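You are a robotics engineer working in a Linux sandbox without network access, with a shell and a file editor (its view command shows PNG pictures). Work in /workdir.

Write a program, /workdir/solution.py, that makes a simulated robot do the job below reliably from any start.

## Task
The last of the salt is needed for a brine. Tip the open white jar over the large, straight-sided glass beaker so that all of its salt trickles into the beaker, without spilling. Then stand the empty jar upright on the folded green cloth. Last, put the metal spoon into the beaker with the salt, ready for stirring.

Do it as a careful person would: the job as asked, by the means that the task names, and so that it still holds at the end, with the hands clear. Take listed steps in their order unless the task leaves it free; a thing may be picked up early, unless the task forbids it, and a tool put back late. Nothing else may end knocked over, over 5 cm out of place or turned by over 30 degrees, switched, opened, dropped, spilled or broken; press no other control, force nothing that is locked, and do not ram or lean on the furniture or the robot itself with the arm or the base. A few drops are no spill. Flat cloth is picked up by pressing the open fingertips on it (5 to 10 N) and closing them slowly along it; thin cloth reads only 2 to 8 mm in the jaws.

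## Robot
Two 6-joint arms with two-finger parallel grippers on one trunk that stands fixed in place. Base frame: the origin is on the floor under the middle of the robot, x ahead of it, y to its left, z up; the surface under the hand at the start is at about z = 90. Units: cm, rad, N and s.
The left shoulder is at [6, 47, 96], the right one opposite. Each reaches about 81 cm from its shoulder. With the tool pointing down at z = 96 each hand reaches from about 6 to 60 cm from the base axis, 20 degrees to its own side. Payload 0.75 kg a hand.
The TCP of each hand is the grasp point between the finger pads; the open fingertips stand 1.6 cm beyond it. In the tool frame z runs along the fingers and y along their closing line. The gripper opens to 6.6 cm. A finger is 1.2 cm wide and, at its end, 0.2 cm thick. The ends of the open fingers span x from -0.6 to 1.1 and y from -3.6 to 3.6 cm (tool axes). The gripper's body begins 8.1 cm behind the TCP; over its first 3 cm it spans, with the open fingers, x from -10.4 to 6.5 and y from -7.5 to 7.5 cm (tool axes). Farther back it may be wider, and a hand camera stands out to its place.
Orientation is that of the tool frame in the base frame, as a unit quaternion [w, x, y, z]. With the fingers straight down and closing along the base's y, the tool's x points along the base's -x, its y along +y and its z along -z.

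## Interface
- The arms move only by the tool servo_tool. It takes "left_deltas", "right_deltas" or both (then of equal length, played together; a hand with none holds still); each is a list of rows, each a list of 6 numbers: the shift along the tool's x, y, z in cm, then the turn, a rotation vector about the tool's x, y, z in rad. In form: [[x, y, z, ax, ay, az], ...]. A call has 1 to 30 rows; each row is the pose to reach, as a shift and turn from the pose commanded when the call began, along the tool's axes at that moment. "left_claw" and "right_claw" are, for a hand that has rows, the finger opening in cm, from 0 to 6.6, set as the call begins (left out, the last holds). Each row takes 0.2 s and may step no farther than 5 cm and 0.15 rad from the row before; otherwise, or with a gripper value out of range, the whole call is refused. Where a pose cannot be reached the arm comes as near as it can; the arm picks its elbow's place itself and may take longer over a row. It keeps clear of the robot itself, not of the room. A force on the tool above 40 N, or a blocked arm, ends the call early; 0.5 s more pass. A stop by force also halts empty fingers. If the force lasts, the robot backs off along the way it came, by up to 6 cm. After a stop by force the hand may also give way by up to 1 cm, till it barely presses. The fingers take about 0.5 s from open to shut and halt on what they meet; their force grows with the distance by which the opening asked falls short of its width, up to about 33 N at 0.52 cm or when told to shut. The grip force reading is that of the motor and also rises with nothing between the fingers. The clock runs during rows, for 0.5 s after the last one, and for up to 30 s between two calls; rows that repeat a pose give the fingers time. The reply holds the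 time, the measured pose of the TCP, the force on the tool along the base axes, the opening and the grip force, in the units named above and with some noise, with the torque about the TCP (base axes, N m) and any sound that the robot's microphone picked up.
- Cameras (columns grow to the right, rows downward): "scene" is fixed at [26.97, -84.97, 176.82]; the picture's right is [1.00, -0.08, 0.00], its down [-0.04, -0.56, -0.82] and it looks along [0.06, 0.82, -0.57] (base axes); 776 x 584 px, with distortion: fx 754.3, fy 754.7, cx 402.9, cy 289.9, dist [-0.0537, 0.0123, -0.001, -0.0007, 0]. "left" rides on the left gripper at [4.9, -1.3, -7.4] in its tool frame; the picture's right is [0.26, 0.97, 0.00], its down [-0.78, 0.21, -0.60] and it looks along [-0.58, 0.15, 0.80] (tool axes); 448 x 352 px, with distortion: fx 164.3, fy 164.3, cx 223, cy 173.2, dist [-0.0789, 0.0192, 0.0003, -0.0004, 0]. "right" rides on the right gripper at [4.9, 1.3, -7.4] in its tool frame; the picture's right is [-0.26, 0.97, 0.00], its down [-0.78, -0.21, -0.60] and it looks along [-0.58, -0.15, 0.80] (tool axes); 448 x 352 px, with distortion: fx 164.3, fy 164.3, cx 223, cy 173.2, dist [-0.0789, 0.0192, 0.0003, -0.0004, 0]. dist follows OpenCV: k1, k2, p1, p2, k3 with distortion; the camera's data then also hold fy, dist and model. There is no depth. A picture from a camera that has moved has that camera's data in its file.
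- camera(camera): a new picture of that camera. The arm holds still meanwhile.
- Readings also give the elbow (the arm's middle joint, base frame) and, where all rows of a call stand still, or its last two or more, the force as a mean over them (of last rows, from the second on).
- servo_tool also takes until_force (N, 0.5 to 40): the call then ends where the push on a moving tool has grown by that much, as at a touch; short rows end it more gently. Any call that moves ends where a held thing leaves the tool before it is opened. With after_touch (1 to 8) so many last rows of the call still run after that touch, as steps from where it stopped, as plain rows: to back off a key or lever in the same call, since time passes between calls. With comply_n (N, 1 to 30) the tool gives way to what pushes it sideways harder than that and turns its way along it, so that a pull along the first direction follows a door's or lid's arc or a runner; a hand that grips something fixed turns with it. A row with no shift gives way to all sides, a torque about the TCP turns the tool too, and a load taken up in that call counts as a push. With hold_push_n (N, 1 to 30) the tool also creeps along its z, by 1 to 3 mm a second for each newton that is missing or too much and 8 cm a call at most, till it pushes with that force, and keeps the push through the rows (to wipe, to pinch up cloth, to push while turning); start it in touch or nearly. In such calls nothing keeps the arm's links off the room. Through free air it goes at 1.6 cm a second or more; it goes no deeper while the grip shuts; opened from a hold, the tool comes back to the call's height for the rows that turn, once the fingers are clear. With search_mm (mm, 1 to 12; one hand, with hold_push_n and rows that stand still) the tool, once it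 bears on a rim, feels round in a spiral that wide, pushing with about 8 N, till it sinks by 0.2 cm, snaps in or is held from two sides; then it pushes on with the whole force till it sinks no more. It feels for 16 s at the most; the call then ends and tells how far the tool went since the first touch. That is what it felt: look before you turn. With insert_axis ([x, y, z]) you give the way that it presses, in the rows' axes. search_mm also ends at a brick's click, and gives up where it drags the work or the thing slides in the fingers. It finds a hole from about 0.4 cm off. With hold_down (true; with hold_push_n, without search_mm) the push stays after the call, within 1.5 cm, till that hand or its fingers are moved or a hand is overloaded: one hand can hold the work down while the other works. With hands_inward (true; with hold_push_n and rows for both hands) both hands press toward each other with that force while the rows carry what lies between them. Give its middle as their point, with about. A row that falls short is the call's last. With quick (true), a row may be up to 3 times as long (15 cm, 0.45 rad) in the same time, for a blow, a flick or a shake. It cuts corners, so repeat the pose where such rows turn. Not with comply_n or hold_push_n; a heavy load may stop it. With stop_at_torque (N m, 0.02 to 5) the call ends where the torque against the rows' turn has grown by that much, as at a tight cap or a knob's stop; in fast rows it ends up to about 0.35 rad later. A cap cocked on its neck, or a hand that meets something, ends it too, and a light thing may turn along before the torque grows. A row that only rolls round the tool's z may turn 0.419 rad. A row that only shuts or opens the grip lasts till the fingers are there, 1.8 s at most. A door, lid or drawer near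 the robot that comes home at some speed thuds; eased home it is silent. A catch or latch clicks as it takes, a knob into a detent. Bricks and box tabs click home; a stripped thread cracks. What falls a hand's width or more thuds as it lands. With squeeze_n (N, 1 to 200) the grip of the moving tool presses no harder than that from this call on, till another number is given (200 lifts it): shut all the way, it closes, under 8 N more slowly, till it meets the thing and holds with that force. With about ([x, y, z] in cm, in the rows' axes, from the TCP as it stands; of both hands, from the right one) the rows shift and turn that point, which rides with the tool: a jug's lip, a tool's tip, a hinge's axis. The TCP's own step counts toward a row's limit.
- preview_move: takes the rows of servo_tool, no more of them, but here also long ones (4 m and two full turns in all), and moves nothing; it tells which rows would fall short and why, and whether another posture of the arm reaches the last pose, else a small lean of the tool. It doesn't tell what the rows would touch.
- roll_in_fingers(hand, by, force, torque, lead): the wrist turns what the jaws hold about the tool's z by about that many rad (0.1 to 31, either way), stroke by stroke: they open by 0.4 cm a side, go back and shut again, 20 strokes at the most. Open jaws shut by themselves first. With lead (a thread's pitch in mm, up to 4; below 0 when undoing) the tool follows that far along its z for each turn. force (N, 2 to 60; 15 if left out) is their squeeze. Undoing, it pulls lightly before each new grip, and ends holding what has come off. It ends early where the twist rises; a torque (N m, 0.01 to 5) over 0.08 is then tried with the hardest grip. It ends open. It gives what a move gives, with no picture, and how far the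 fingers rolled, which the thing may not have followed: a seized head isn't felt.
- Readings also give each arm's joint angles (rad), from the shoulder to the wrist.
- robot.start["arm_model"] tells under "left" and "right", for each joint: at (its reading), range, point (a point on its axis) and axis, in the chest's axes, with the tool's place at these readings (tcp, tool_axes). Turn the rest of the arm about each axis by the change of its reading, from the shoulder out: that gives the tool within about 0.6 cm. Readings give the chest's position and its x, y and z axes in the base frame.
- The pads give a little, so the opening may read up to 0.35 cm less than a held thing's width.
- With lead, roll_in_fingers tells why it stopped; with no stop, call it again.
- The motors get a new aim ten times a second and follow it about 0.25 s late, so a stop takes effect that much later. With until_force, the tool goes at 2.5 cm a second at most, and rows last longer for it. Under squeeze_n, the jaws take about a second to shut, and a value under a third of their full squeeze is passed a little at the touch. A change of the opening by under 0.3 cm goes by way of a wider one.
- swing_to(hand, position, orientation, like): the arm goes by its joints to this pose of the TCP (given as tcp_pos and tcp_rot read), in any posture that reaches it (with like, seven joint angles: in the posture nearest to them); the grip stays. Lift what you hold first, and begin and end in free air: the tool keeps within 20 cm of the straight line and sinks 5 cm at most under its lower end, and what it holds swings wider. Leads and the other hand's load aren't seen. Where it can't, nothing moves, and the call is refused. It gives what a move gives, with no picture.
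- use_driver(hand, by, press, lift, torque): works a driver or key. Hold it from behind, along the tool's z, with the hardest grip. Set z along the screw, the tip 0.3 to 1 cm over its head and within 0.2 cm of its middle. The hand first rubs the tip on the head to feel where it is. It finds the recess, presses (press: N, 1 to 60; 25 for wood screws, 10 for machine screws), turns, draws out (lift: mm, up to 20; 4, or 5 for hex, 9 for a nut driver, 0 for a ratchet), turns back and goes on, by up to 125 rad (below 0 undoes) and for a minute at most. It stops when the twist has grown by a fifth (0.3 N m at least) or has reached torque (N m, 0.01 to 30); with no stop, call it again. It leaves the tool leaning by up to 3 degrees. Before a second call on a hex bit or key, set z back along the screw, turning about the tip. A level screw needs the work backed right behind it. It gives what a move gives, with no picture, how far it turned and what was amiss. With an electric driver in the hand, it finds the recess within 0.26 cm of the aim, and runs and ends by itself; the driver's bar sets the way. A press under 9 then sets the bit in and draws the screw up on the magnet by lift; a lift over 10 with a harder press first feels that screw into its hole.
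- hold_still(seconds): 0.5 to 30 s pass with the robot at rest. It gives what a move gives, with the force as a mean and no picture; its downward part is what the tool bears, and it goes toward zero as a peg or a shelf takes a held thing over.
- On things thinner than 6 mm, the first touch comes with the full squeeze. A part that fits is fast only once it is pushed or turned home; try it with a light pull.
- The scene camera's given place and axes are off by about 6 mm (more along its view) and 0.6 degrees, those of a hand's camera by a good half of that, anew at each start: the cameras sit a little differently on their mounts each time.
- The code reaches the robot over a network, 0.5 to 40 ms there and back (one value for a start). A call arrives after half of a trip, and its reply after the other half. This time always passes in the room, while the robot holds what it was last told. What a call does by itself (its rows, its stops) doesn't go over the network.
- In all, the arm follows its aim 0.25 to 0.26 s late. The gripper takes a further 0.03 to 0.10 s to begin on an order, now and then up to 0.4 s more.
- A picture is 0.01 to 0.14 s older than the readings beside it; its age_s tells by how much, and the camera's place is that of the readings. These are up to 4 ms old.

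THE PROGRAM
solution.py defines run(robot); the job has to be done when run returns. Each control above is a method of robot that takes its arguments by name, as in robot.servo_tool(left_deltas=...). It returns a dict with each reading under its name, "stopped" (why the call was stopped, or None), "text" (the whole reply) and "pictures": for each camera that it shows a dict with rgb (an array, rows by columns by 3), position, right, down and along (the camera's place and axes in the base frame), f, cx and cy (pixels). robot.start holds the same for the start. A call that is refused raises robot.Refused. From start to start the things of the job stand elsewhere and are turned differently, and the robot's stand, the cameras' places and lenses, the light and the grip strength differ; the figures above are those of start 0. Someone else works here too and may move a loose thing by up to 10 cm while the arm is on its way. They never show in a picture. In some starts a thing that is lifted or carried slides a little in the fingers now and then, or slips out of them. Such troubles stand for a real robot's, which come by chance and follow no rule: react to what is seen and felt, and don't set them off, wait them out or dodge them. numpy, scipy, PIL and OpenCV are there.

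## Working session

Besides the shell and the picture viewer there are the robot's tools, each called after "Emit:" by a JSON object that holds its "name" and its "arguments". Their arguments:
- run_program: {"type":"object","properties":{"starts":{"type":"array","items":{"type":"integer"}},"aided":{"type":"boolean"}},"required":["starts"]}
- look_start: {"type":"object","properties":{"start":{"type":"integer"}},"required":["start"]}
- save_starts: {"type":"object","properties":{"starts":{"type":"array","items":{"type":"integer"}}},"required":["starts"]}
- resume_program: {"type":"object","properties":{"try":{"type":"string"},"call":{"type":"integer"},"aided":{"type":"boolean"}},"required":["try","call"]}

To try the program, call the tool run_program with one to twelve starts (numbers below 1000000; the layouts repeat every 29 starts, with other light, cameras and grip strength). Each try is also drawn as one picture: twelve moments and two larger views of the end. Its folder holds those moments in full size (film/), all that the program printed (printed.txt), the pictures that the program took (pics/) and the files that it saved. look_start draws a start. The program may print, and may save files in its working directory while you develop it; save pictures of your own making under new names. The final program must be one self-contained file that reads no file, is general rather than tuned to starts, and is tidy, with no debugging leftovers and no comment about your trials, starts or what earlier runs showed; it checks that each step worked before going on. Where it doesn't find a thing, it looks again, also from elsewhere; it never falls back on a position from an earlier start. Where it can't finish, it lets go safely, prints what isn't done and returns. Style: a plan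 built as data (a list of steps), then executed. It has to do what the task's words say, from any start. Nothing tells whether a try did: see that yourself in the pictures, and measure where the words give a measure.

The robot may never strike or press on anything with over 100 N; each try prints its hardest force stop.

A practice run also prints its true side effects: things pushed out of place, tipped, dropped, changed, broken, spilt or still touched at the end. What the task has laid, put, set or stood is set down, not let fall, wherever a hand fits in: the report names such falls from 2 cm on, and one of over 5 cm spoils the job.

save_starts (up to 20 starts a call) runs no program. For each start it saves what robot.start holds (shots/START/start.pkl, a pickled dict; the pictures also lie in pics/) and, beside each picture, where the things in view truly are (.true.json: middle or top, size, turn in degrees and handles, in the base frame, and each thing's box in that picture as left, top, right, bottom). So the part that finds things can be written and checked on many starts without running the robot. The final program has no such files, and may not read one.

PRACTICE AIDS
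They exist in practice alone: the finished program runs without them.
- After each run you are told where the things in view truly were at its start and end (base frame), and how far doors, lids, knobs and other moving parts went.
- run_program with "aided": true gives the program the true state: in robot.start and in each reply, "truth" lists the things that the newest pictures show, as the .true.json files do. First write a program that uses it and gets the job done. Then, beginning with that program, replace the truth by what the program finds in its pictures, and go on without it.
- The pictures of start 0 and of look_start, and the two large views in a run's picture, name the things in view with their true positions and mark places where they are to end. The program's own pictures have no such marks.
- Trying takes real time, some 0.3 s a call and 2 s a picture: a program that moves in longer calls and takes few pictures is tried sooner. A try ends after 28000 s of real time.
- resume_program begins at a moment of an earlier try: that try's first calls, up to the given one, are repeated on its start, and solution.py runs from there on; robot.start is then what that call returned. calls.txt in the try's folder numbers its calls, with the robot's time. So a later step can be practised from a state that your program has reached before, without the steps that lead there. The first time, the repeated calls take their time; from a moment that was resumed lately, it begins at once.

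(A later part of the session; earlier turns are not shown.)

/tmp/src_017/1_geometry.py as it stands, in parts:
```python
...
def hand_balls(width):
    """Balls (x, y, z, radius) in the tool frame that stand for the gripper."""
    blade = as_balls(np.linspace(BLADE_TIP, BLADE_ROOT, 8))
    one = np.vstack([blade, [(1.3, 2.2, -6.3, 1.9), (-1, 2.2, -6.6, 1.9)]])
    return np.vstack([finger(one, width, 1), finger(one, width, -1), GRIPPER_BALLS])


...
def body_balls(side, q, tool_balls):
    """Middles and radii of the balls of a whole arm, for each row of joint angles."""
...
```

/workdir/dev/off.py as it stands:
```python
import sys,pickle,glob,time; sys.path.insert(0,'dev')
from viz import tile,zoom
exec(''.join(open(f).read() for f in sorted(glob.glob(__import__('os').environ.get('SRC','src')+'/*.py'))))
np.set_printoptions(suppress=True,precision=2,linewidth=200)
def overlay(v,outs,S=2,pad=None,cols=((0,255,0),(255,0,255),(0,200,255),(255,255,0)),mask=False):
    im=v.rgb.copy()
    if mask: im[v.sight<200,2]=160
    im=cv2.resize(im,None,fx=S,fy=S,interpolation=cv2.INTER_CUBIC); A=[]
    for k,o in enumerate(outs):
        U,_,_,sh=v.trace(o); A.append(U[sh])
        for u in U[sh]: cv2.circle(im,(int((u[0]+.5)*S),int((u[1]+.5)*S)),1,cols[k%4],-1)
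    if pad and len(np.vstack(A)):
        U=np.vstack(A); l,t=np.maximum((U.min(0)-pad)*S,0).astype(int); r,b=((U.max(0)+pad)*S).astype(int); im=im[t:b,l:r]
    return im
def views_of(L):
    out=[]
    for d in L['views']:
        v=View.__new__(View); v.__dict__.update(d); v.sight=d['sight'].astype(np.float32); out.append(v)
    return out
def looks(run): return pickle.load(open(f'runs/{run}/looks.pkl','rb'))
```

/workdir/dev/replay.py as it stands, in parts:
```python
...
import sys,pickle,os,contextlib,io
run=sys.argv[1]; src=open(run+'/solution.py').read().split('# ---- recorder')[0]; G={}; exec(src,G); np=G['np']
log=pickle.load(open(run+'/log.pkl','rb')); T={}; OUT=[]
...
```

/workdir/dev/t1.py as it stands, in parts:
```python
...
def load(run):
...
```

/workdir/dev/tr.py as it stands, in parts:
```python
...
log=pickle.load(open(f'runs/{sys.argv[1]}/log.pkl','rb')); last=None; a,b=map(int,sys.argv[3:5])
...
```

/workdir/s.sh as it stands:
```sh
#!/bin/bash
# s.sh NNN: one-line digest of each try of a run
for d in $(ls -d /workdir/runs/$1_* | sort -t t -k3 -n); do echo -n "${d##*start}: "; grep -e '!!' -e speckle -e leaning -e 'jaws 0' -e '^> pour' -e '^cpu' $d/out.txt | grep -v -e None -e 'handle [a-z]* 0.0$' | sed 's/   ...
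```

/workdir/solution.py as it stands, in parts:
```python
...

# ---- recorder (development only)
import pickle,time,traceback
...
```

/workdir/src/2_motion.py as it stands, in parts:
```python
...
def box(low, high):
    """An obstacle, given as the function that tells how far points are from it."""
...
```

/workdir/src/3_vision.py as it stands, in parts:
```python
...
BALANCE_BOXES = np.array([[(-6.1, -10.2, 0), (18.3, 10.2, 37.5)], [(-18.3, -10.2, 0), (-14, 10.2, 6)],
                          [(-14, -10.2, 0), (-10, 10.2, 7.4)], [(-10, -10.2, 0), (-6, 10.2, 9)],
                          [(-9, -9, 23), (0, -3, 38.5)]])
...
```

Emit:
{"name": "run_program", "arguments": {"starts": [43,1,12,13,48,56,57,17,18,22,28,39], "aided": true}}

```text
start 43: the program ran to its end; ended at 411 s after 199 calls; force stops 0; side effects: none; picture: runs/019_start43/film.png
truly, at the start (base frame, cm): salt jar middle [32.7, 17.7, 94.1], turned -146.0 degrees; large beaker middle [59.1, -3.6, 95.6], turned -157.0 degrees; folded cleaning cloth middle [43.9, 41.6, 91.0], turned 158.0 degrees; sample spoon middle [32.8, -1.7, 90.7], turned -165.0 degrees; analytical balance door middle [38.2, -35.2, 111.8], turned to 0.0 degrees (shut 0.0, open 100.0); analytical balance tare key middle [29.0, -40.0, 95.6], slid to -0.0 (shut 0.0, open 0.2); plastic beaker middle [39.0, -73.0, 95.6], turned 100.0 degrees; analytical balance middle [43.8, -35.0, 109.2], turned 0.0 degrees; analytical balance weighing pan middle [47.0, -35.0, 97.0], slid to -0.0 (shut 0.0, open 0.1); standards drawer middle [41.5, 38.3, 74.7], slid to 0.0 (shut 0.0, open 38.0)
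truly, at the end (base frame, cm): salt jar middle [44.0, 41.3, 96.2], turned -46.0 degrees; large beaker middle [59.1, -3.6, 95.6], turned -158.0 degrees; folded cleaning cloth middle [43.9, 41.6, 91.0], turned 158.0 degrees; sample spoon middle [57.7, -2.5, 96.7], turned -55.0 degrees; lid middle [57.3, 15.0, 90.7], turned 0.0 degrees; analytical balance door middle [38.2, -35.2, 111.8], turned to 0.0 degrees (shut 0.0, open 100.0); analytical balance middle [43.8, -35.0, 109.2], turned 0.0 degrees; analytical balance weighing pan middle [47.0, -35.0, 97.0], slid to -0.0 (shut 0.0, open 0.1); archive drawer middle [41.5, -21.5, 74.7], slid to 0.0 (shut 0.0, open 38.0)
truly, parts that move: analytical balance door turns from 0 (shut) to 100 (open) degrees: 0 at the start, 0 to 0 on the way, 0 at the end; analytical balance tare key slides from 0 (shut) to 2 (open) mm: -0 at the start, -0 to -0 on the way, -0 at the end; analytical balance weighing pan slides from 0 (shut) to 1 (open) mm: -0 at the start, -0 to -0 on the way, -0 at the end; standards drawer slides from 0 (shut) to 380 (open) mm: 0 at the start, 0 to 0 on the way, 0 at the end; archive drawer slides from 0 (shut) to 380 (open) mm: 0 at the start, 0 to 0 on the way, 0 at the end
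To put the spoon into the beaker: the right arm did not get there: stopped in row 12 (right hand): the held thing left the tool; the commanded pose is now the measured one.
Done: the salt and the spoon are in the beaker, and the jar stands on the cloth.

start 1: the simulator could not run this start; take another

start 12: the program ran to its end; ended at 538 s after 269 calls; force stops 0; side effects: none; picture: runs/019_start12/film.png
truly, at the start (base frame, cm): salt jar middle [41.4, 7.1, 94.1], turned -165.0 degrees; large beaker middle [61.2, -6.2, 95.6], turned -87.0 degrees; folded cleaning cloth middle [59.0, 32.3, 91.0], turned 97.0 degrees; sample spoon middle [51.5, -5.5, 90.7], turned 85.0 degrees; analytical balance door middle [38.2, -40.2, 111.8], turned to 0.0 degrees (shut 0.0, open 100.0); analytical balance tare key middle [29.0, -45.0, 95.6], slid to -0.0 (shut 0.0, open 0.2); analytical balance middle [43.8, -40.0, 109.2], turned 0.0 degrees; analytical balance weighing pan middle [47.0, -40.0, 97.0], slid to -0.0 (shut 0.0, open 0.1); plastic beaker middle [39.0, -78.0, 95.6], turned 100.0 degrees; standards drawer middle [41.5, 33.3, 74.7], slid to 0.0 (shut 0.0, open 38.0)
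truly, at the end (base frame, cm): salt jar middle [58.6, 32.5, 96.2], turned -134.0 degrees; large beaker middle [61.2, -6.2, 95.6], turned -87.0 degrees; folded cleaning cloth middle [59.0, 32.3, 91.0], turned 97.0 degrees; sample spoon middle [63.1, -6.6, 96.9], turned -157.0 degrees; analytical balance door middle [38.2, -40.2, 111.8], turned to 0.0 degrees (shut 0.0, open 100.0); analytical balance middle [43.8, -40.0, 109.2], turned 0.0 degrees; lid middle [71.8, 10.0, 90.7], turned 0.0 degrees; analytical balance weighing pan middle [47.0, -40.0, 97.0], slid to -0.0 (shut 0.0, open 0.1); archive drawer middle [41.5, -26.5, 74.7], slid to 0.0 (shut 0.0, open 38.0); analytical balance tare key middle [29.0, -45.0, 95.6], slid to -0.0 (shut 0.0, open 0.2)
truly, parts that move: analytical balance door turns from 0 (shut) to 100 (open) degrees: 0 at the start, 0 to 0 on the way, 0 at the end; analytical balance tare key slides from 0 (shut) to 2 (open) mm: -0 at the start, -0 to -0 on the way, -0 at the end; analytical balance weighing pan slides from 0 (shut) to 1 (open) mm: -0 at the start, -0 to -0 on the way, -0 at the end; standards drawer slides from 0 (shut) to 380 (open) mm: 0 at the start, 0 to 0 on the way, 0 at the end; archive drawer slides from 0 (shut) to 380 (open) mm: 0 at the start, 0 to 0 on the way, 0 at the end
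To put the spoon into the beaker: the spoon or the beaker is no longer where it was.
To put the spoon into the beaker: the spoon has slipped out of the fingers.
Done: the salt and the spoon are in the beaker, and the jar stands on the cloth.

start 13: the program ran to its end; ended at 390 s after 194 calls; force stops 0; side effects: none; picture: runs/019_start13/film.png
truly, at the start (base frame, cm): salt jar middle [33.7, 5.2, 94.1], turned -72.0 degrees; large beaker middle [33.8, -6.5, 95.6], turned -90.0 degrees; folded cleaning cloth middle [42.5, 29.9, 91.0], turned -92.0 degrees; sample spoon middle [47.4, -14.4, 90.7], turned 115.0 degrees; analytical balance door middle [38.2, -40.2, 111.8], turned to 0.0 degrees (shut 0.0, open 100.0); analytical balance tare key middle [29.0, -45.0, 95.6], slid to -0.0 (shut 0.0, open 0.2); analytical balance middle [43.8, -40.0, 109.2], turned 0.0 degrees; analytical balance weighing pan middle [47.0, -40.0, 97.0], slid to -0.0 (shut 0.0, open 0.1); plastic beaker middle [39.0, -78.0, 95.6], turned 100.0 degrees; standards drawer middle [41.5, 33.3, 74.7], slid to 0.0 (shut 0.0, open 38.0)
truly, at the end (base frame, cm): salt jar middle [42.9, 29.9, 96.2], turned -10.0 degrees; large beaker middle [33.8, -6.5, 95.6], turned -90.0 degrees; folded cleaning cloth middle [42.5, 29.9, 91.0], turned -92.0 degrees; sample spoon middle [32.8, -6.6, 96.6], turned -51.0 degrees; analytical balance door middle [38.5, -39.6, 111.8], turned to 0.0 degrees (shut 0.0, open 100.0); analytical balance tare key middle [29.1, -44.1, 95.6], slid to -0.0 (shut 0.0, open 0.2); analytical balance middle [44.0, -39.5, 109.2], turned -2.0 degrees; analytical balance weighing pan middle [47.3, -39.6, 97.0], slid to -0.0 (shut 0.0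, open 0.1); lid middle [53.0, 4.3, 90.7], turned 0.0 degrees
truly, parts that move: analytical balance door turns from 0 (shut) to 100 (open) degrees: 0 at the start, 0 to 0 on the way, 0 at the end; analytical balance tare key slides from 0 (shut) to 2 (open) mm: -0 at the start, -0 to -0 on the way, -0 at the end; analytical balance weighing pan slides from 0 (shut) to 1 (open) mm: -0 at the start, -0 to -0 on the way, -0 at the end; standards drawer slides from 0 (shut) to 380 (open) mm: 0 at the start, 0 to 0 on the way, 0 at the end; archive drawer slides from 0 (shut) to 380 (open) mm: 0 at the start, 0 to 0 on the way, 0 at the end
Done: the salt and the spoon are in the beaker, and the jar stands on the cloth.

start 48: the program ran to its end; ended at 312 s after 158 calls; force stops 0; side effects: none; picture: runs/019_start48/film.png
truly, at the start (base frame, cm): salt jar middle [46.3, 10.3, 94.1], turned -93.0 degrees; large beaker middle [39.4, -1.9, 95.6], turned -50.0 degrees; folded cleaning cloth middle [56.7, 36.5, 91.0], turned 117.0 degrees; sample spoon middle [45.0, -15.1, 90.7], turned 147.0 degrees; analytical balance door middle [48.2, -40.2, 111.8], turned to 0.0 degrees (shut 0.0, open 100.0); analytical balance tare key middle [39.0, -45.0, 95.6], slid to -0.0 (shut 0.0, open 0.2); analytical balance middle [53.8, -40.0, 109.2], turned 0.0 degrees; analytical balance weighing pan middle [57.0, -40.0, 97.0], slid to -0.0 (shut 0.0, open 0.1); plastic beaker middle [49.0, -78.0, 95.6], turned 100.0 degrees
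truly, at the end (base frame, cm): salt jar middle [56.5, 37.0, 96.2], turned -59.0 degrees; large beaker middle [39.4, -1.9, 95.6], turned -50.0 degrees; folded cleaning cloth middle [56.7, 36.5, 91.0], turned 117.0 degrees; sample spoon middle [38.9, -1.1, 96.6], turned -83.0 degrees; analytical balance door middle [48.2, -40.2, 111.8], turned to 0.0 degrees (shut 0.0, open 100.0); analytical balance tare key middle [39.0, -45.0, 95.6], slid to -0.0 (shut 0.0, open 0.2); analytical balance middle [53.8, -40.0, 109.2], turned 0.0 degrees; lid middle [59.4, 10.0, 90.7], turned 0.0 degrees; analytical balance weighing pan middle [57.0, -40.0, 97.0], slid to -0.0 (shut 0.0, open 0.1)
truly, parts that move: analytical balance door turns from 0 (shut) to 100 (open) degrees: 0 at the start, 0 to 0 on the way, 0 at the end; analytical balance tare key slides from 0 (shut) to 2 (open) mm: -0 at the start, -0 to -0 on the way, -0 at the end; analytical balance weighing pan slides from 0 (shut) to 1 (open) mm: -0 at the start, -0 to -0 on the way, -0 at the end; standards drawer slides from 0 (shut) to 380 (open) mm: 0 at the start, 0 to 0 on the way, 0 at the end; archive drawer slides from 0 (shut) to 380 (open) mm: 0 at the start, 0 to 0 on the way, 0 at the end
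Done: the salt and the spoon are in the beaker, and the jar stands on the cloth.

start 56: the program ran to its end; ended at 258 s after 126 calls; force stops 0; side effects: none; picture: runs/019_start56/film.png
truly, at the start (base frame, cm): salt jar middle [34.9, 4.0, 94.1], turned -171.0 degrees; large beaker middle [46.2, -6.4, 95.6], turned -10.0 degrees; folded cleaning cloth middle [32.9, 33.3, 91.0], turned -75.0 degrees; sample spoon middle [34.9, -13.0, 90.7], turned 76.0 degrees; analytical balance door middle [38.2, -40.2, 111.8], turned to 0.0 degrees (shut 0.0, open 100.0); analytical balance tare key middle [29.0, -45.0, 95.6], slid to -0.0 (shut 0.0, open 0.2); analytical balance middle [43.8, -40.0, 109.2], turned 0.0 degrees; analytical balance weighing pan middle [47.0, -40.0, 97.0], slid to -0.0 (shut 0.0, open 0.1); plastic beaker middle [39.0, -78.0, 95.6], turned 100.0 degrees
truly, at the end (base frame, cm): salt jar middle [33.0, 33.5, 96.2], turned -92.0 degrees; large beaker middle [46.2, -6.4, 95.6], turned -10.0 degrees; folded cleaning cloth middle [32.9, 33.3, 91.0], turned -75.0 degrees; sample spoon middle [48.0, -5.7, 97.4], turned -159.0 degrees; analytical balance door middle [38.2, -40.2, 111.8], turned to 0.0 degrees (shut 0.0, open 100.0); analytical balance middle [43.8, -40.0, 109.2], turned 0.0 degrees; analytical balance weighing pan middle [47.0, -40.0, 97.0], slid to -0.0 (shut 0.0, open 0.1); lid middle [53.0, 4.1, 90.7], turned 0.0 degrees; analytical balance tare key middle [29.0, -45.0, 95.6], slid to -0.0 (shut 0.0, open 0.2)
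truly, parts that move: analytical balance door turns from 0 (shut) to 100 (open) degrees: 0 at the start, 0 to 0 on the way, 0 at the end; analytical balance tare key slides from 0 (shut) to 2 (open) mm: -0 at the start, -0 to -0 on the way, -0 at the end; analytical balance weighing pan slides from 0 (shut) to 1 (open) mm: -0 at the start, -0 to -0 on the way, -0 at the end; archive drawer slides from 0 (shut) to 380 (open) mm: 0 at the start, 0 to 0 on the way, 0 at the end; standards drawer slides from 0 (shut) to 380 (open) mm: 0 at the start, 0 to 0 on the way, 0 at the end
Done: the salt and the spoon are in the beaker, and the jar stands on the cloth.

start 57: the program did not end by itself; ended at 227 s after 115 calls; force stops 0; side effects: spoon is still touched; picture: runs/019_start57/film.png
truly, at the start (base frame, cm): salt jar middle [35.9, 5.1, 94.1], turned 105.0 degrees; large beaker middle [46.1, -7.8, 95.6], turned -162.0 degrees; folded cleaning cloth middle [45.0, 25.4, 91.0], turned -127.0 degrees; sample spoon middle [30.6, -9.2, 90.7], turned 62.0 degrees; analytical balance door middle [38.2, -35.2, 111.8], turned to 0.0 degrees (shut 0.0, open 100.0); analytical balance tare key middle [29.0, -40.0, 95.6], slid to -0.0 (shut 0.0, open 0.2); plastic beaker middle [39.0, -73.0, 95.6], turned 100.0 degrees; analytical balance middle [43.8, -35.0, 109.2], turned 0.0 degrees; analytical balance weighing pan middle [47.0, -35.0, 97.0], slid to -0.0 (shut 0.0, open 0.1); standards drawer middle [41.5, 38.3, 74.7], slid to 0.0 (shut 0.0, open 38.0)
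truly, at the end (base frame, cm): salt jar middle [45.2, 25.2, 96.2], turned 157.0 degrees; large beaker middle [46.1, -7.8, 95.6], turned -162.0 degrees; folded cleaning cloth middle [45.0, 25.4, 91.0], turned -127.0 degrees; sample spoon middle [47.0, -7.5, 98.5], turned -163.0 degrees; lid middle [53.0, 3.5, 90.7], turned 0.0 degrees; analytical balance middle [43.8, -35.0, 109.2], turned 0.0 degrees; analytical balance weighing pan middle [47.0, -35.0, 97.0], slid to -0.0 (shut 0.0, open 0.1); analytical balance door middle [38.2, -35.2, 111.8], turned to 0.0 degrees (shut 0.0, open 100.0); archive drawer middle [41.5, -21.5, 74.7], slid to 0.0 (shut 0.0, open 38.0); analytical balance tare key middle [29.0, -40.0, 95.6], slid to -0.0 (shut 0.0, open 0.2)
truly, parts that move: analytical balance door turns from 0 (shut) to 100 (open) degrees: 0 at the start, 0 to 0 on the way, 0 at the end; analytical balance tare key slides from 0 (shut) to 2 (open) mm: -0 at the start, -0 to -0 on the way, -0 at the end; analytical balance weighing pan slides from 0 (shut) to 1 (open) mm: -0 at the start, -0 to -0 on the way, -0 at the end; standards drawer slides from 0 (shut) to 380 (open) mm: 0 at the start, 0 to 0 on the way, 0 at the end; archive drawer slides from 0 (shut) to 380 (open) mm: 0 at the start, 0 to 0 on the way, 0 at the end

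start 17: the program ran to its end; ended at 480 s after 237 calls; force stops 0; side effects: none; picture: runs/019_start17/film.png
truly, at the start (base frame, cm): salt jar middle [46.9, 18.7, 94.1], turned -155.0 degrees; large beaker middle [52.1, 3.4, 95.6], turned -42.0 degrees; folded cleaning cloth middle [41.7, 49.1, 91.0], turned 152.0 degrees; sample spoon middle [42.6, -11.2, 90.7], turned 90.0 degrees; analytical balance door middle [48.2, -35.2, 111.8], turned to 0.0 degrees (shut 0.0, open 100.0); analytical balance tare key middle [39.0, -40.0, 95.6], slid to -0.0 (shut 0.0, open 0.2); analytical balance middle [53.8, -35.0, 109.2], turned 0.0 degrees; analytical balance weighing pan middle [57.0, -35.0, 97.0], slid to -0.0 (shut 0.0, open 0.1); plastic beaker middle [49.0, -73.0, 95.6], turned 100.0 degrees
truly, at the end (base frame, cm): salt jar middle [39.9, 47.3, 96.2], turned -68.0 degrees; large beaker middle [52.1, 3.4, 95.6], turned -42.0 degrees; folded cleaning cloth middle [41.7, 49.1, 91.0], turned 152.0 degrees; sample spoon middle [53.7, 4.4, 96.8], turned -138.0 degrees; analytical balance door middle [48.2, -35.2, 111.8], turned to 0.0 degrees (shut 0.0, open 100.0); analytical balance middle [53.8, -35.0, 109.2], turned 0.0 degrees; lid middle [57.7, 15.0, 90.7], turned 0.0 degrees; analytical balance weighing pan middle [57.0, -35.0, 97.0], slid to -0.0 (shut 0.0, open 0.1)
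truly, parts that move: analytical balance door turns from 0 (shut) to 100 (open) degrees: 0 at the start, 0 to 0 on the way, 0 at the end; analytical balance tare key slides from 0 (shut) to 2 (open) mm: -0 at the start, -0 to -0 on the way, -0 at the end; analytical balance weighing pan slides from 0 (shut) to 1 (open) mm: -0 at the start, -0 to -0 on the way, -0 at the end; standards drawer slides from 0 (shut) to 380 (open) mm: 0 at the start, 0 to 0 on the way, 0 at the end; archive drawer slides from 0 (shut) to 380 (open) mm: 0 at the start, 0 to 0 on the way, 0 at the end
To put the spoon into the beaker: the spoon has slipped out of the fingers.
To put the spoon into the beaker: the right arm did not get there: stopped in row 11 (right hand): the held thing left the tool; the commanded pose is now the measured one.
To put the spoon into the beaker: the left arm can't follow that path.
Done: the salt and the spoon are in the beaker, and the jar stands on the cloth.

start 18: the program ran to its end; ended at 294 s after 131 calls; force stops 0; side effects: none; picture: runs/019_start18/film.png
truly, at the start (base frame, cm): salt jar middle [30.6, 9.7, 94.1], turned 12.0 degrees; large beaker middle [46.6, 5.8, 95.6], turned 148.0 degrees; folded cleaning cloth middle [33.2, 33.4, 91.0], turned 95.0 degrees; sample spoon middle [43.6, -14.1, 90.7], turned 33.0 degrees; analytical balance door middle [38.2, -40.3, 111.8], turned to 0.0 degrees (shut 0.0, open 100.0); analytical balance tare key middle [29.0, -45.0, 95.6], slid to -0.0 (shut 0.0, open 0.2); analytical balance middle [43.8, -40.0, 109.2], turned 0.0 degrees; analytical balance weighing pan middle [47.0, -40.0, 97.0], slid to -0.0 (shut 0.0, open 0.1); plastic beaker middle [39.0, -78.0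, 95.6], turned 100.0 degrees; lid middle [53.0, 20.3, 90.7], turned 0.0 degrees; standards drawer middle [41.5, 33.3, 74.7], slid to 0.0 (shut 0.0, open 38.0)
truly, at the end (base frame, cm): salt jar middle [32.8, 33.3, 96.2], turned 107.0 degrees; large beaker middle [46.6, 5.8, 95.6], turned 148.0 degrees; folded cleaning cloth middle [33.2, 33.4, 91.0], turned 95.0 degrees; sample spoon middle [48.2, 7.6, 97.1], turned -110.0 degrees; analytical balance door middle [38.2, -40.3, 111.8], turned to 0.0 degrees (shut 0.0, open 100.0); lid middle [53.0, 20.3, 90.7], turned 0.0 degrees; analytical balance middle [43.8, -40.0, 109.2], turned 0.0 degrees; analytical balance weighing pan middle [47.0, -40.0, 97.0], slid to -0.0 (shut 0.0, open 0.1); analytical balance tare key middle [29.0, -45.0, 95.6], slid to -0.0 (shut 0.0, open 0.2)
truly, parts that move: analytical balance door turns from 0 (shut) to 100 (open) degrees: 0 at the start, 0 to 0 on the way, 0 at the end; analytical balance tare key slides from 0 (shut) to 2 (open) mm: -0 at the start, -0 to -0 on the way, -0 at the end; analytical balance weighing pan slides from 0 (shut) to 1 (open) mm: -0 at the start, -0 to -0 on the way, -0 at the end; standards drawer slides from 0 (shut) to 380 (open) mm: 0 at the start, 0 to 0 on the way, 0 at the end; archive drawer slides from 0 (shut) to 380 (open) mm: 0 at the start, 0 to 0 on the way, 0 at the end
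Done: the salt and the spoon are in the beaker, and the jar stands on the cloth.

start 22: the simulator could not run this start; take another

start 28: the simulator could not run this start; take another

start 39: the simulator could not run this start; take another
```

```bash
cd /workdir; ls runs | grep 019; ./s.sh 019; ls -la runs/019_start57 runs/019_start1 2>&1 | head -30; tail -5 runs/019_start57/out.txt; tail -3 runs/019_start57/calls.txt; cat runs/019_start57/printed.txt; df -h /workdir /tmp | cat; free -m
```

```text
019_start1
019_start12
019_start13
019_start17
019_start18
019_start22
019_start28
019_start39
019_start43
019_start48
019_start56
019_start57
1: 
12: w6.04 P spl3.98 w6.11 spl0.95 !spoon or the beaker is no longer where it was w0.19 !spoon has slipped out of the fingers !right arm can't follow that path w0.57 w0.68 hh0.75 cpu124 
13: w5.92 P sps9.47 !right arm has no clear way there !right arm has no clear way there !right arm has no clear way there spl0.81 w0.59 w0.7 hh0.68 cpu95 
17: w6.14 P sps7.66 spl0.86 w0.5 !spoon has slipped out of the fingers w0.57 w0.68 !right arm did not get there: stopped in row 11 (r w0.63 !left arm can't follow that path hh0.72 cpu105 
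18: w6.15 P spr6.15 spl0.91 w0.65 hh0.62 cpu71 
22: w6.06 P 
28: 
39: 
43: w6.03 P spr8.42 spl1.01 w0.59 w0.7 !right arm did not get there: stopped in row 12 (r w0.67 hh0.62 cpu94 
48: w6.02 P sps11.0 !right arm has no clear way there !right arm has no clear way there !right arm has no clear way there spl0.85 w0.65 hh0.66 cpu80 
56: w6.13 P spr4.03 spl0.77 w0.68 hh0.74 cpu67 
57: w6.04 P sps7.29 spl0.78 w0.69 
runs/019_start1:
total 120
drwxr-xr-x  4 agent agent  4096 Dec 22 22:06 .
drwxr-xr-x 72 agent agent  4096 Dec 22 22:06 ..
drwxr-xr-x  2 agent agent  4096 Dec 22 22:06 .link
-rw-r--r--  1 agent agent  1880 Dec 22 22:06 out.txt
drwxr-xr-x  2 agent agent  4096 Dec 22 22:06 pics
-rw-r--r--  1 agent agent     0 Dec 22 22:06 printed.txt
-rw-r--r--  1 agent agent 99827 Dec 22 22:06 solution.py

runs/019_start57:
total 1320
drwxr-xr-x  4 agent agent    4096 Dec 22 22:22 .
drwxr-xr-x 72 agent agent    4096 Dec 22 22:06 ..
-rw-r--r--  1 agent agent    2232 Jan  1  1970 calls.txt
drwxr-xr-x  2 agent agent    4096 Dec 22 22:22 film
-rw-r--r--  1 agent agent 1213784 Jan  1  1970 film.png
-rw-r--r--  1 agent agent    9244 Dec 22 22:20 out.txt
drwxr-xr-x  2 agent agent    4096 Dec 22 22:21 pics
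-rw-r--r--  1 agent agent       0 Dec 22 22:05 printed.txt
-rw-r--r--  1 agent agent   99827 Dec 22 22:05 solution.py
   r 202.8 [ 47.3  -7.4 114.3] err [0.03 0.06 0.06] q [ 0.92  0.35  1.02 -0.51  1.15 -2.43]
> check_over_beaker spoon  
 look #111 slr 1.0s | J24 [-0.3 -0.  -0.1] s0.72 | B22 [-0.1 -0.1  0. ] s0.62 l0.50 | S [-0.2 -0.2 -0.1]  held [-3.14 -0.05  0.39] [-0.85 -0.02  0.53] w0.69 | C False L [53.  3.]
   r 208.2 [ 47.1  -7.5 114.4] err [-0.06  0.02  0.15] q [ 0.92  0.34  1.02 -0.51  1.15 -2.43]
   r 217.3 [ 46.2  -7.7 102.1] err [-0.02  0.01 -0.06] q [ 0.93  0.32  1.47 -0.68  0.81 -2.13]
113 217.3 s servo_tool
114 218.6 s camera
115 227.3 s camera
Filesystem      Size  Used Avail Use% Mounted on
/dev/vda        252G   11G   71G  14% /
/dev/vda        252G   11G   71G  14% /
               total        used        free      shared  buff/cache   available
Mem:            3984         349        3283          13         577        3635
Swap:              0           0           0
```

```bash
cd /workdir && cat o.sh dev/tr.py; python3 - <<'E'
import pickle
L=pickle.load(open('runs/019_start13/log.pkl','rb'))
last=None
for i,(n,k,r) in enumerate(L):
    if isinstance(r,dict):
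        for t in r.get('truth') or []:
            if t['name']=='analytical balance':
                c=(tuple(t['centre']),t['yaw'])
                if c!=last: print(i,n,r.get('time_s'),c); last=c
E
```

```text
#!/bin/bash
# o.sh run [from-pattern] [lines] [things to drop]: the log without rivals
sed -n "/${2:-.}/,\$p" /workdir/runs/$1/out.txt | grep -v -e '^     rival' -e '^> \(watch\|find\|make_way\|lose_hold\|back_off\|recover\|release\|take_\|.*_is_\)' -e 'None$' -e 'handle [a-z]* 0.0$' | sed "s/  */ /g; s/\[ /[/g; s/ \]/]/g; s/| C.*//; s/| [${4:-X}][^|]*//g; s/ err \[[^]]*\]//" | { if [ -z "$Q" ]; then sed 's/ q \[.*//'; else cat; fi; } | cut -c1-170 | head -${3:-60}
import pickle,sys
log=pickle.load(open(f'runs/{sys.argv[1]}/log.pkl','rb')); last=None; a,b=map(int,sys.argv[3:5])
for i,(n,k,r) in enumerate(log):
    for t in (r.get('truth') or []) if isinstance(r,dict) else []:
        if sys.argv[2] in t['name'] and (t['centre'],t['yaw'])!=last and a<=i<=b: last=t['centre'],t['yaw']; print(i,*last,end='; ')
print()
0 start 0.0 ((43.8, -40.0, 109.2), 0.0)
188 servo_tool 378.7 ((44.0, -40.5, 109.6), -2.0)
189 servo_tool 381.2 ((44.0, -39.5, 109.2), -2.0)
```

```bash
cd /workdir && Q=1 ./o.sh 019_start13 pick_up_spoon 200 J | tail -32; python3 - <<'E'
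import pickle
L=pickle.load(open('runs/019_start13/log.pkl','rb'))
for i in range(180,len(L)):
    n,k,r=L[i]; print(i,n,r.get('time_s'),r.get('right_tcp_pos'),r.get('right_ft_force'),r.get('right_elbow'),len(k.get('right_deltas',[])))
E
for s in 1 22 28 39; do tail -n2 runs/019_start$s/out.txt | cut -c1-150; ls -la --time-style=full-iso runs/019_start$s/out.txt; done
```

```text
 r 331.0 [45.5 -18.2 93.] q [0.62 0.72 0.93 0.02 1.76 0.09]
 r 333.1 [45.5 -18.1 92.1] q [0.62 0.72 0.96 0.02 1.72 0.09]
 r 335.0 [45.5 -18.1 91.9] q [0.62 0.72 0.97 0.02 1.71 0.09]
 r 336.7 [45.5 -18.1 91.9] q [0.62 0.71 0.98 0.02 1.7 0.09]
 r 338.7 [45.4 -18.1 91.9] q [0.62 0.71 0.98 0.02 1.7 0.09]
 r 340.5 [45.5 -18.1 91.9] q [0.62 0.72 0.97 0.02 1.71 0.09]
 look #168 sr 1.2s | B22 [-0. -0. 0.] s0.64 | S28 [-0.2 -0. 0.] r0.52 
 jaws 1.6 1.58 0.1
 r 346.0 [45.5 -18.2 91.9] q [0.62 0.71 0.98 0.03 1.7 0.09]
> grip right spoon 
 jaws 0 0.7 21.7
 r 350.3 [45.6 -18.2 95.6] q [0.62 0.7 0.87 0.03 1.82 0.09]
 look #175 slr 0.8s | B22 [-0. -0. 0.] s0.64 l0.55 | S [-0.1 0.1 0.] held [-2.8 -0.01 0.45] [0.97 0.01 0.23] w0.7 
> dip_spoon
 r 362.3 [32.9 -5.6 113.7] q [0.63 0.48 1.01 1.13 1.75 -1.57]
> check_over_beaker spoon 
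 look #180 slr 1.2s | B22 [-0. -0. 0.] s0.61 l0.58 | S [-0.3 0.4 0.1] held [-2.8 -0.01 0.45] [0.96 0.01 0.29] w0.7 
 r 366.4 [32.9 -5.7 114.1] q [0.64 0.48 0.96 1.08 1.77 -1.54]
 r 370.5 [33.7 -6.4 102.8] q [0.62 0.51 1.29 1.04 1.61 -1.86]
 look #185 slr 1.0s | B22 [-0. -0. 0.] s0.60 l0.53 | S [-0.1 0.3 -0.2] held [-3. -0.01 0.46] [0.97 0.01 0.23] w0.7 
 jaws 2.8 2.77 0.1
 r 376.5 [35.8 -8.5 104.1] q [0.56 0.52 1.22 1.02 1.68 -1.84]
 r 378.7 [36.9 -10. 108.] q [0.53 0.54 1.05 1.02 1.83 -1.75]
 r 381.2 [37.4 -10.5 107.7] q [0.65 0.43 1. 0.52 1.72 -1.55]
 look #192 slr 0.8s | B22 [-0. -0. 0.] s0.61 l0.51 r0.70 | S [0.3 0.7 -5.9] 
 leaning_handle h 0.68
> hands_are_clear
> clear_hands
 l 386.2 [25. 10.5 121.6] q [-1.09 -0.13 1.31 -0. 1.35 0.]
 r 390.4 [23.1 -22.2 121.6] q [0.97 -0.48 1.62 -0. 1.39 -0.01]
> hands_are_clear
cpu 95.453968079
180 camera None None None None 0
181 servo_tool 366.4 [32.69, -5.66, 113.0] [-7.0, -6.0, -7.3] [21.36, -35.47, 119.68] 5
182 servo_tool 370.5 [33.17, -6.53, 101.76] [0.1, 0.2, -2.1] [22.08, -35.19, 118.94] 17
183 camera None None None None 0
184 camera None None None None 0
185 camera None None None None 0
186 servo_tool 374.2 [33.15, -6.5, 101.81] [7.6, 5.0, 1.5] [22.08, -35.07, 119.16] 4
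187 servo_tool 376.5 [35.34, -8.62, 103.08] [-1.6, -2.2, -2.6] [23.09, -35.9, 118.79] 8
188 servo_tool 378.7 [36.59, -10.01, 107.06] [-20.8, 1.0, -8.9] [23.85, -36.01, 118.19] 7
189 servo_tool 381.2 [37.37, -10.71, 107.1] [3.0, 3.0, 0.1] [20.15, -35.56, 120.7] 9
190 camera None None None None 0
191 camera None None None None 0
192 camera None None None None 0
193 servo_tool 386.2 [37.36, -10.73, 107.12] [2.6, 1.7, 0.7] [20.15, -35.56, 120.7] 0
194 servo_tool 390.4 [23.63, -22.37, 121.55] [2.9, 2.3, 6.6] [1.39, -54.1, 125.39] 17
   r 23.5 [ 40.7 -11.9 112.9] err [-0.23  0.02  0.24] q [ 0.79 -0.05  1.62 -0.    0.73  0.  ]
   l 27.3 [ 33.8  31.2 100.7] err [ 0.19  0.19 -0.03] q [ 0.12 -0.17  2.6  -1.67  1.27  2.42]
-rw-r--r-- 1 agent agent 1880 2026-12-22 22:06:31.905659857 +0000 runs/019_start1/out.txt
   l 46.2 [ 48.8  -1.9 111.2] err [-0.18 -0.05 -0.37] q [-0.96  0.4   1.31  1.07  0.39 -0.84]
> check_over_beaker jar  
-rw-r--r-- 1 agent agent 2923 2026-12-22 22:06:31.991216048 +0000 runs/019_start22/out.txt
   r 25.1 [ 29.5 -24.1 113. ] err [-0.02  0.01  0.28] q [ 0.77 -0.6   2.1   0.    0.8  -0.  ]
   l 29.8 [ 30.8  11.8 100.8] err [-0.1   0.07  0.14] q [-0.95 -0.08  2.5   0.01 -0.69 -0.01]
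-rw-r--r-- 1 agent agent 1872 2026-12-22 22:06:29.899551722 +0000 runs/019_start28/out.txt
> watch left    
   l 10.0 [ 40.4  15.8 117.2] err [-0.03  0.   -0.05] q [-0.51  0.05  1.3  -0.56  1.32  0.9 ]
-rw-r--r-- 1 agent agent 354 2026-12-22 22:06:38.518539379 +0000 runs/019_start39/out.txt
```

View /workdir/runs/019_start13/film.png

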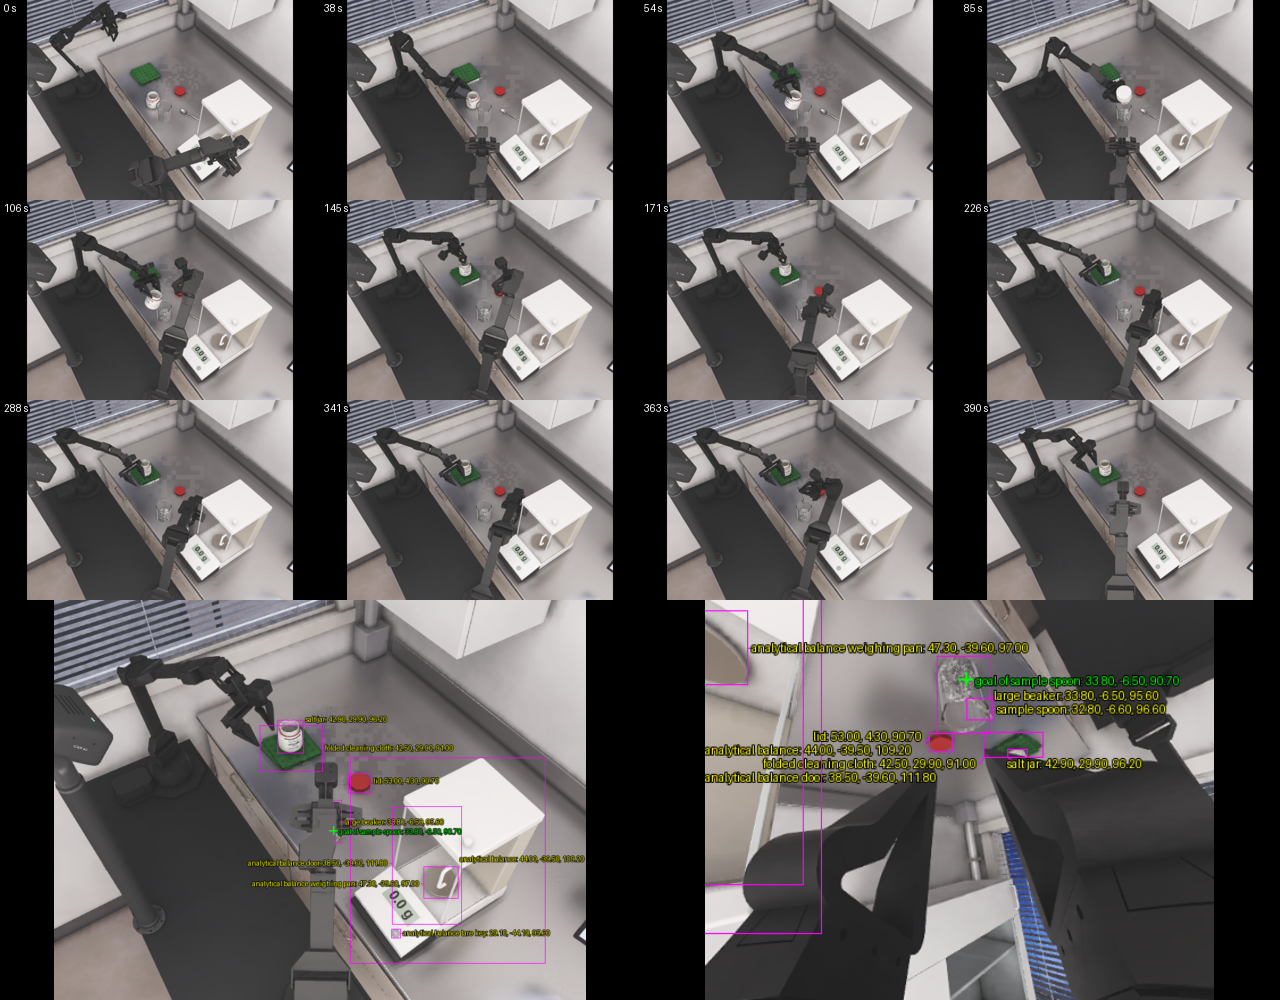

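```bash
cd /workdir && cat > dev/mem.py <<'E'
# replays a run with a given source and reports peak memory per look
import sys,pickle,os,contextlib,io,resource,tracemalloc,time
run=sys.argv[1]; src=open(sys.argv[2] if len(sys.argv)>2 else run+'/solution.py').read().split('# ---- recorder')[0]; G={}; exec(src,G); np=G['np']
log=pickle.load(open(run+'/log.pkl','rb'))
rss=lambda:resource.getrusage(0).ru_maxrss//1024
print('base',rss(),file=sys.stderr); tracemalloc.start(); out=[]
class R:
    class Refused(Exception): pass
    start=log[0][2]; k=0
    def __getattr__(s,n):
        def f(**a):
            c,p=tracemalloc.get_traced_memory(); tracemalloc.reset_peak(); out.append((s.k,c>>20,p>>20))
            s.k+=1; assert log[s.k][0]==n; r=log[s.k][2]
            if isinstance(r,str): raise s.Refused(r)
            return r
        return f
r=R()
try:
    with contextlib.redirect_stdout(io.StringIO()): G['run'](r)
except Exception as e: print('ended',repr(e)[:80],r.k)
print(sorted(out,key=lambda x:-x[2])[:14],'rss',rss(),'cpu',time.process_time())
E
export OMP_NUM_THREADS=1; python3 dev/mem.py runs/019_start56
```

```text
[(12, 84, 461), (7, 367, 446), (72, 243, 388), (82, 196, 387), (110, 253, 385), (11, 368, 374), (98, 230, 374), (8, 367, 370), (88, 252, 369), (9, 367, 367), (10, 367, 367), (43, 242, 345), (51, 242, 340), (54, 242, 340)] rss 617 cpu 34.745572509base 126
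```

```bash
cd /workdir && Q=1 ./o.sh 019_start13 '> pour' 62 XS | tail -52 | cut -c1-130; python3 - <<'E'
exec(open('dev/off.py').read())
ob=[box(*(np.array([43.8,-40,90])+c)) for c in BALANCE_BOXES]
for q in ([0.62,0.51,1.29,1.04,1.61,-1.86],[0.56,0.52,1.22,1.02,1.68,-1.84],[0.53,0.54,1.05,1.02,1.83,-1.75],[0.62,0.7,0.87,0.03,1.82,0.09]):
    m,r=body_balls('right',np.array(q),hand_balls(2.8)); print([( (d(m)-r).min().round(1),(d(m)-r).argmin()) for d in (ob[0],ob[4])])
E
```

```text
 l 93.3 [29.9 -4.2 111.6] q [-0.97 0.14 1.67 -1.36 0.5 1.2]
 look #54 slr 0.7s | J [0.1 -0.2 -0.1] held [-0.31 0. 1.14] [-0.99 -0. -0.12] w5.91 | B22 [-0. -0.1 0.] s0.64 r0.43 
 speckle scene 9.47
> hold_jar left
 look #57 slr 0.6s | J [0.1 -0.2 -0.1] held [-0.31 0. 1.14] [-0.99 -0. -0.12] w5.91 | B22 [-0. -0.1 0.] s0.64 r0.44 
> stand_jar
 look #60 slr 0.6s | J [0.1 -0.2 -0.1] held [-0.31 0. 1.17] [-0.99 -0. -0.11] w5.91 | B22 [-0. -0.1 0.] s0.65 r0.42 
!! the right arm has no clear way there
!! the right arm has no clear way there
!! the right arm has no clear way there
 r 100.8 [33.2 -19. 112.8] q [0.8 -0.11 1.51 -0. 1.39 0.]
 look #64 slr 0.8s | J [-0. -0.2 -0.] held [-0.31 0. 1.01] [-0.99 -0. -0.13] w5.91 | B22 [-0. -0.1 0.] r0.63 
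 r 105.4 [39.2 -14. 120.] q [0.61 0.27 0.82 0.41 1.71 -0.8]
 look #68 slr 0.7s | J [-0.1 -0.2 -0.1] held [-0.29 0. 1.14] [-0.99 -0. -0.11] w5.91 | B22 [-0. -0. 0.] s0.65 r0.59 
> set_jar_down cloth
 l 114.6 [41.5 30.1 103.2] q [-0.87 -0.09 2.44 -1.21 -1.07 0.74]
 look #74 slr 0.7s | J [-0. 0.1 -0.1] held [0.65 0. 1.3] [-0.98 -0. -0.2] w5.86 | B22 [-0. 0. 0.] s0.65 r0.60 
 l 118.4 [41.6 29.9 102.6] q [-0.86 -0.12 2.41 -1.29 -0.98 0.82]
 l 120.5 [41.5 29.7 101.5] q [-0.87 -0.09 2.43 -1.27 -1. 0.78]
 l 122.2 [41.6 29.9 101.4] q [-0.86 -0.08 2.43 -1.26 -1. 0.77]
 l 124.2 [41.6 29.9 101.1] q [-0.86 -0.08 2.43 -1.26 -1. 0.76]
 l 125.9 [41.6 29.8 101.1] q [-0.87 -0.07 2.43 -1.25 -1. 0.75]
 l 127.6 [41.8 29.8 101.2] q [-0.86 -0.07 2.43 -1.24 -1.01 0.74]
 jaws 6.6 6.6 0.1
 l 132.0 [38.8 29.7 101.2] q [-0.96 -0.13 2.49 -1.33 -1.06 0.77]
 l 134.1 [34.4 29.5 103.8] q [-1.14 -0.27 2.51 -1.53 -1.18 0.93]
 look #86 slr 0.7s | J24 [-0.2 -0.1 -0.1] s0.92 l0.97 | B22 [-0. -0. 0.] s0.64 r0.59 
 l 145.0 [40.5 29.7 104.9] q [-0.54 -0.08 1.73 0.16 1.23 2.56]
 look #90 l 0.2s | J24 [-0.2 -0. -0.1] l0.72 | B22 [-0. -0. 0.] 
 speckle left 0.81
> pick_up_spoon
 look #93 slr 4.0s | J24 [-0.2 -0.2 -0.1] s0.83 l0.64 | B22 [-0. -0. 0.] s0.65 r0.58 
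 r 153.8 [33.1 -18.9 112.8] q [0.8 -0.11 1.51 -0. 1.39 0.]
 look #97 slr 5.8s | J24 [-0.2 -0.2 -0.1] s0.83 l0.71 | B22 [0. 0. 0.] s0.66 r0.57 
 r 170.9 [38.9 -18.2 106.3] q [0.81 -0.05 1.71 -0.24 1.01 0.49]
 look #101 slr 0.8s | J24 [-0.2 -0.2 -0.1] s0.82 l0.68 | B22 [0. 0. 0.] 
 r 176.9 [42.2 -18.4 110.] q [0.67 0.18 1.22 0. 1.47 -0.]
 look #105 slr 0.8s | J24 [-0.2 -0.2 -0.1] s0.81 l0.66 | B22 [0. -0. 0.] s0.64 r0.69 
 r 183.3 [32.9 -12.9 107.] q [1.19 0.08 1.59 -0.69 1.32 1.43]
 look #109 slr 1.8s | J24 [-0.1 -0.2 -0.1] s0.84 l0.69 | B22 [0. -0. 0.] 
 l 203.7 [29.5 12.7 106.4] q [-0.73 -0.25 2.15 -1.04 0.61 1.32]
 jaws 2.8 2.82 0.0
 r 210.2 [47.5 -15.8 96.7] q [0.64 0.6 1. -0. 1.54 1.81]
 look #115 slr 1.3s | J24 [-0.2 -0.2 -0.1] s0.82 | B22 [-0. -0. 0.] s0.64 l0.57 
 r 221.4 [47.7 -15.8 92.9] q [0.64 0.62 1.08 0. 1.44 1.78]
 r 225.8 [47.6 -15.8 91.8] q [0.64 0.63 1.11 -0. 1.4 1.79]
 r 231.9 [47.7 -15.7 91.9] q [0.64 0.63 1.1 -0. 1.41 1.78]
 r 239.3 [47.8 -15.7 91.9] q [0.64 0.62 1.11 -0. 1.39 1.78]
 r 241.7 [47.7 -15.8 91.9] q [0.64 0.62 1.11 -0. 1.39 1.78]
 r 243.4 [47.7 -15.8 91.9] q [0.64 0.63 1.1 -0. 1.41 1.78]
 look #123 sr 0.7s | J24 [-0.2 -0.2 -0.1] s0.81 | B22 [-0. -0. 0.] s0.64 
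 jaws 1.6 1.6 0.0
[(np.float64(1.2), np.int64(9)), (np.float64(8.1), np.int64(6))]
[(np.float64(-0.6), np.int64(9)), (np.float64(6.6), np.int64(6))]
[(np.float64(-1.2), np.int64(9)), (np.float64(5.8), np.int64(6))]
[(np.float64(1.5), np.int64(7)), (np.float64(8.1), np.int64(5))]
```

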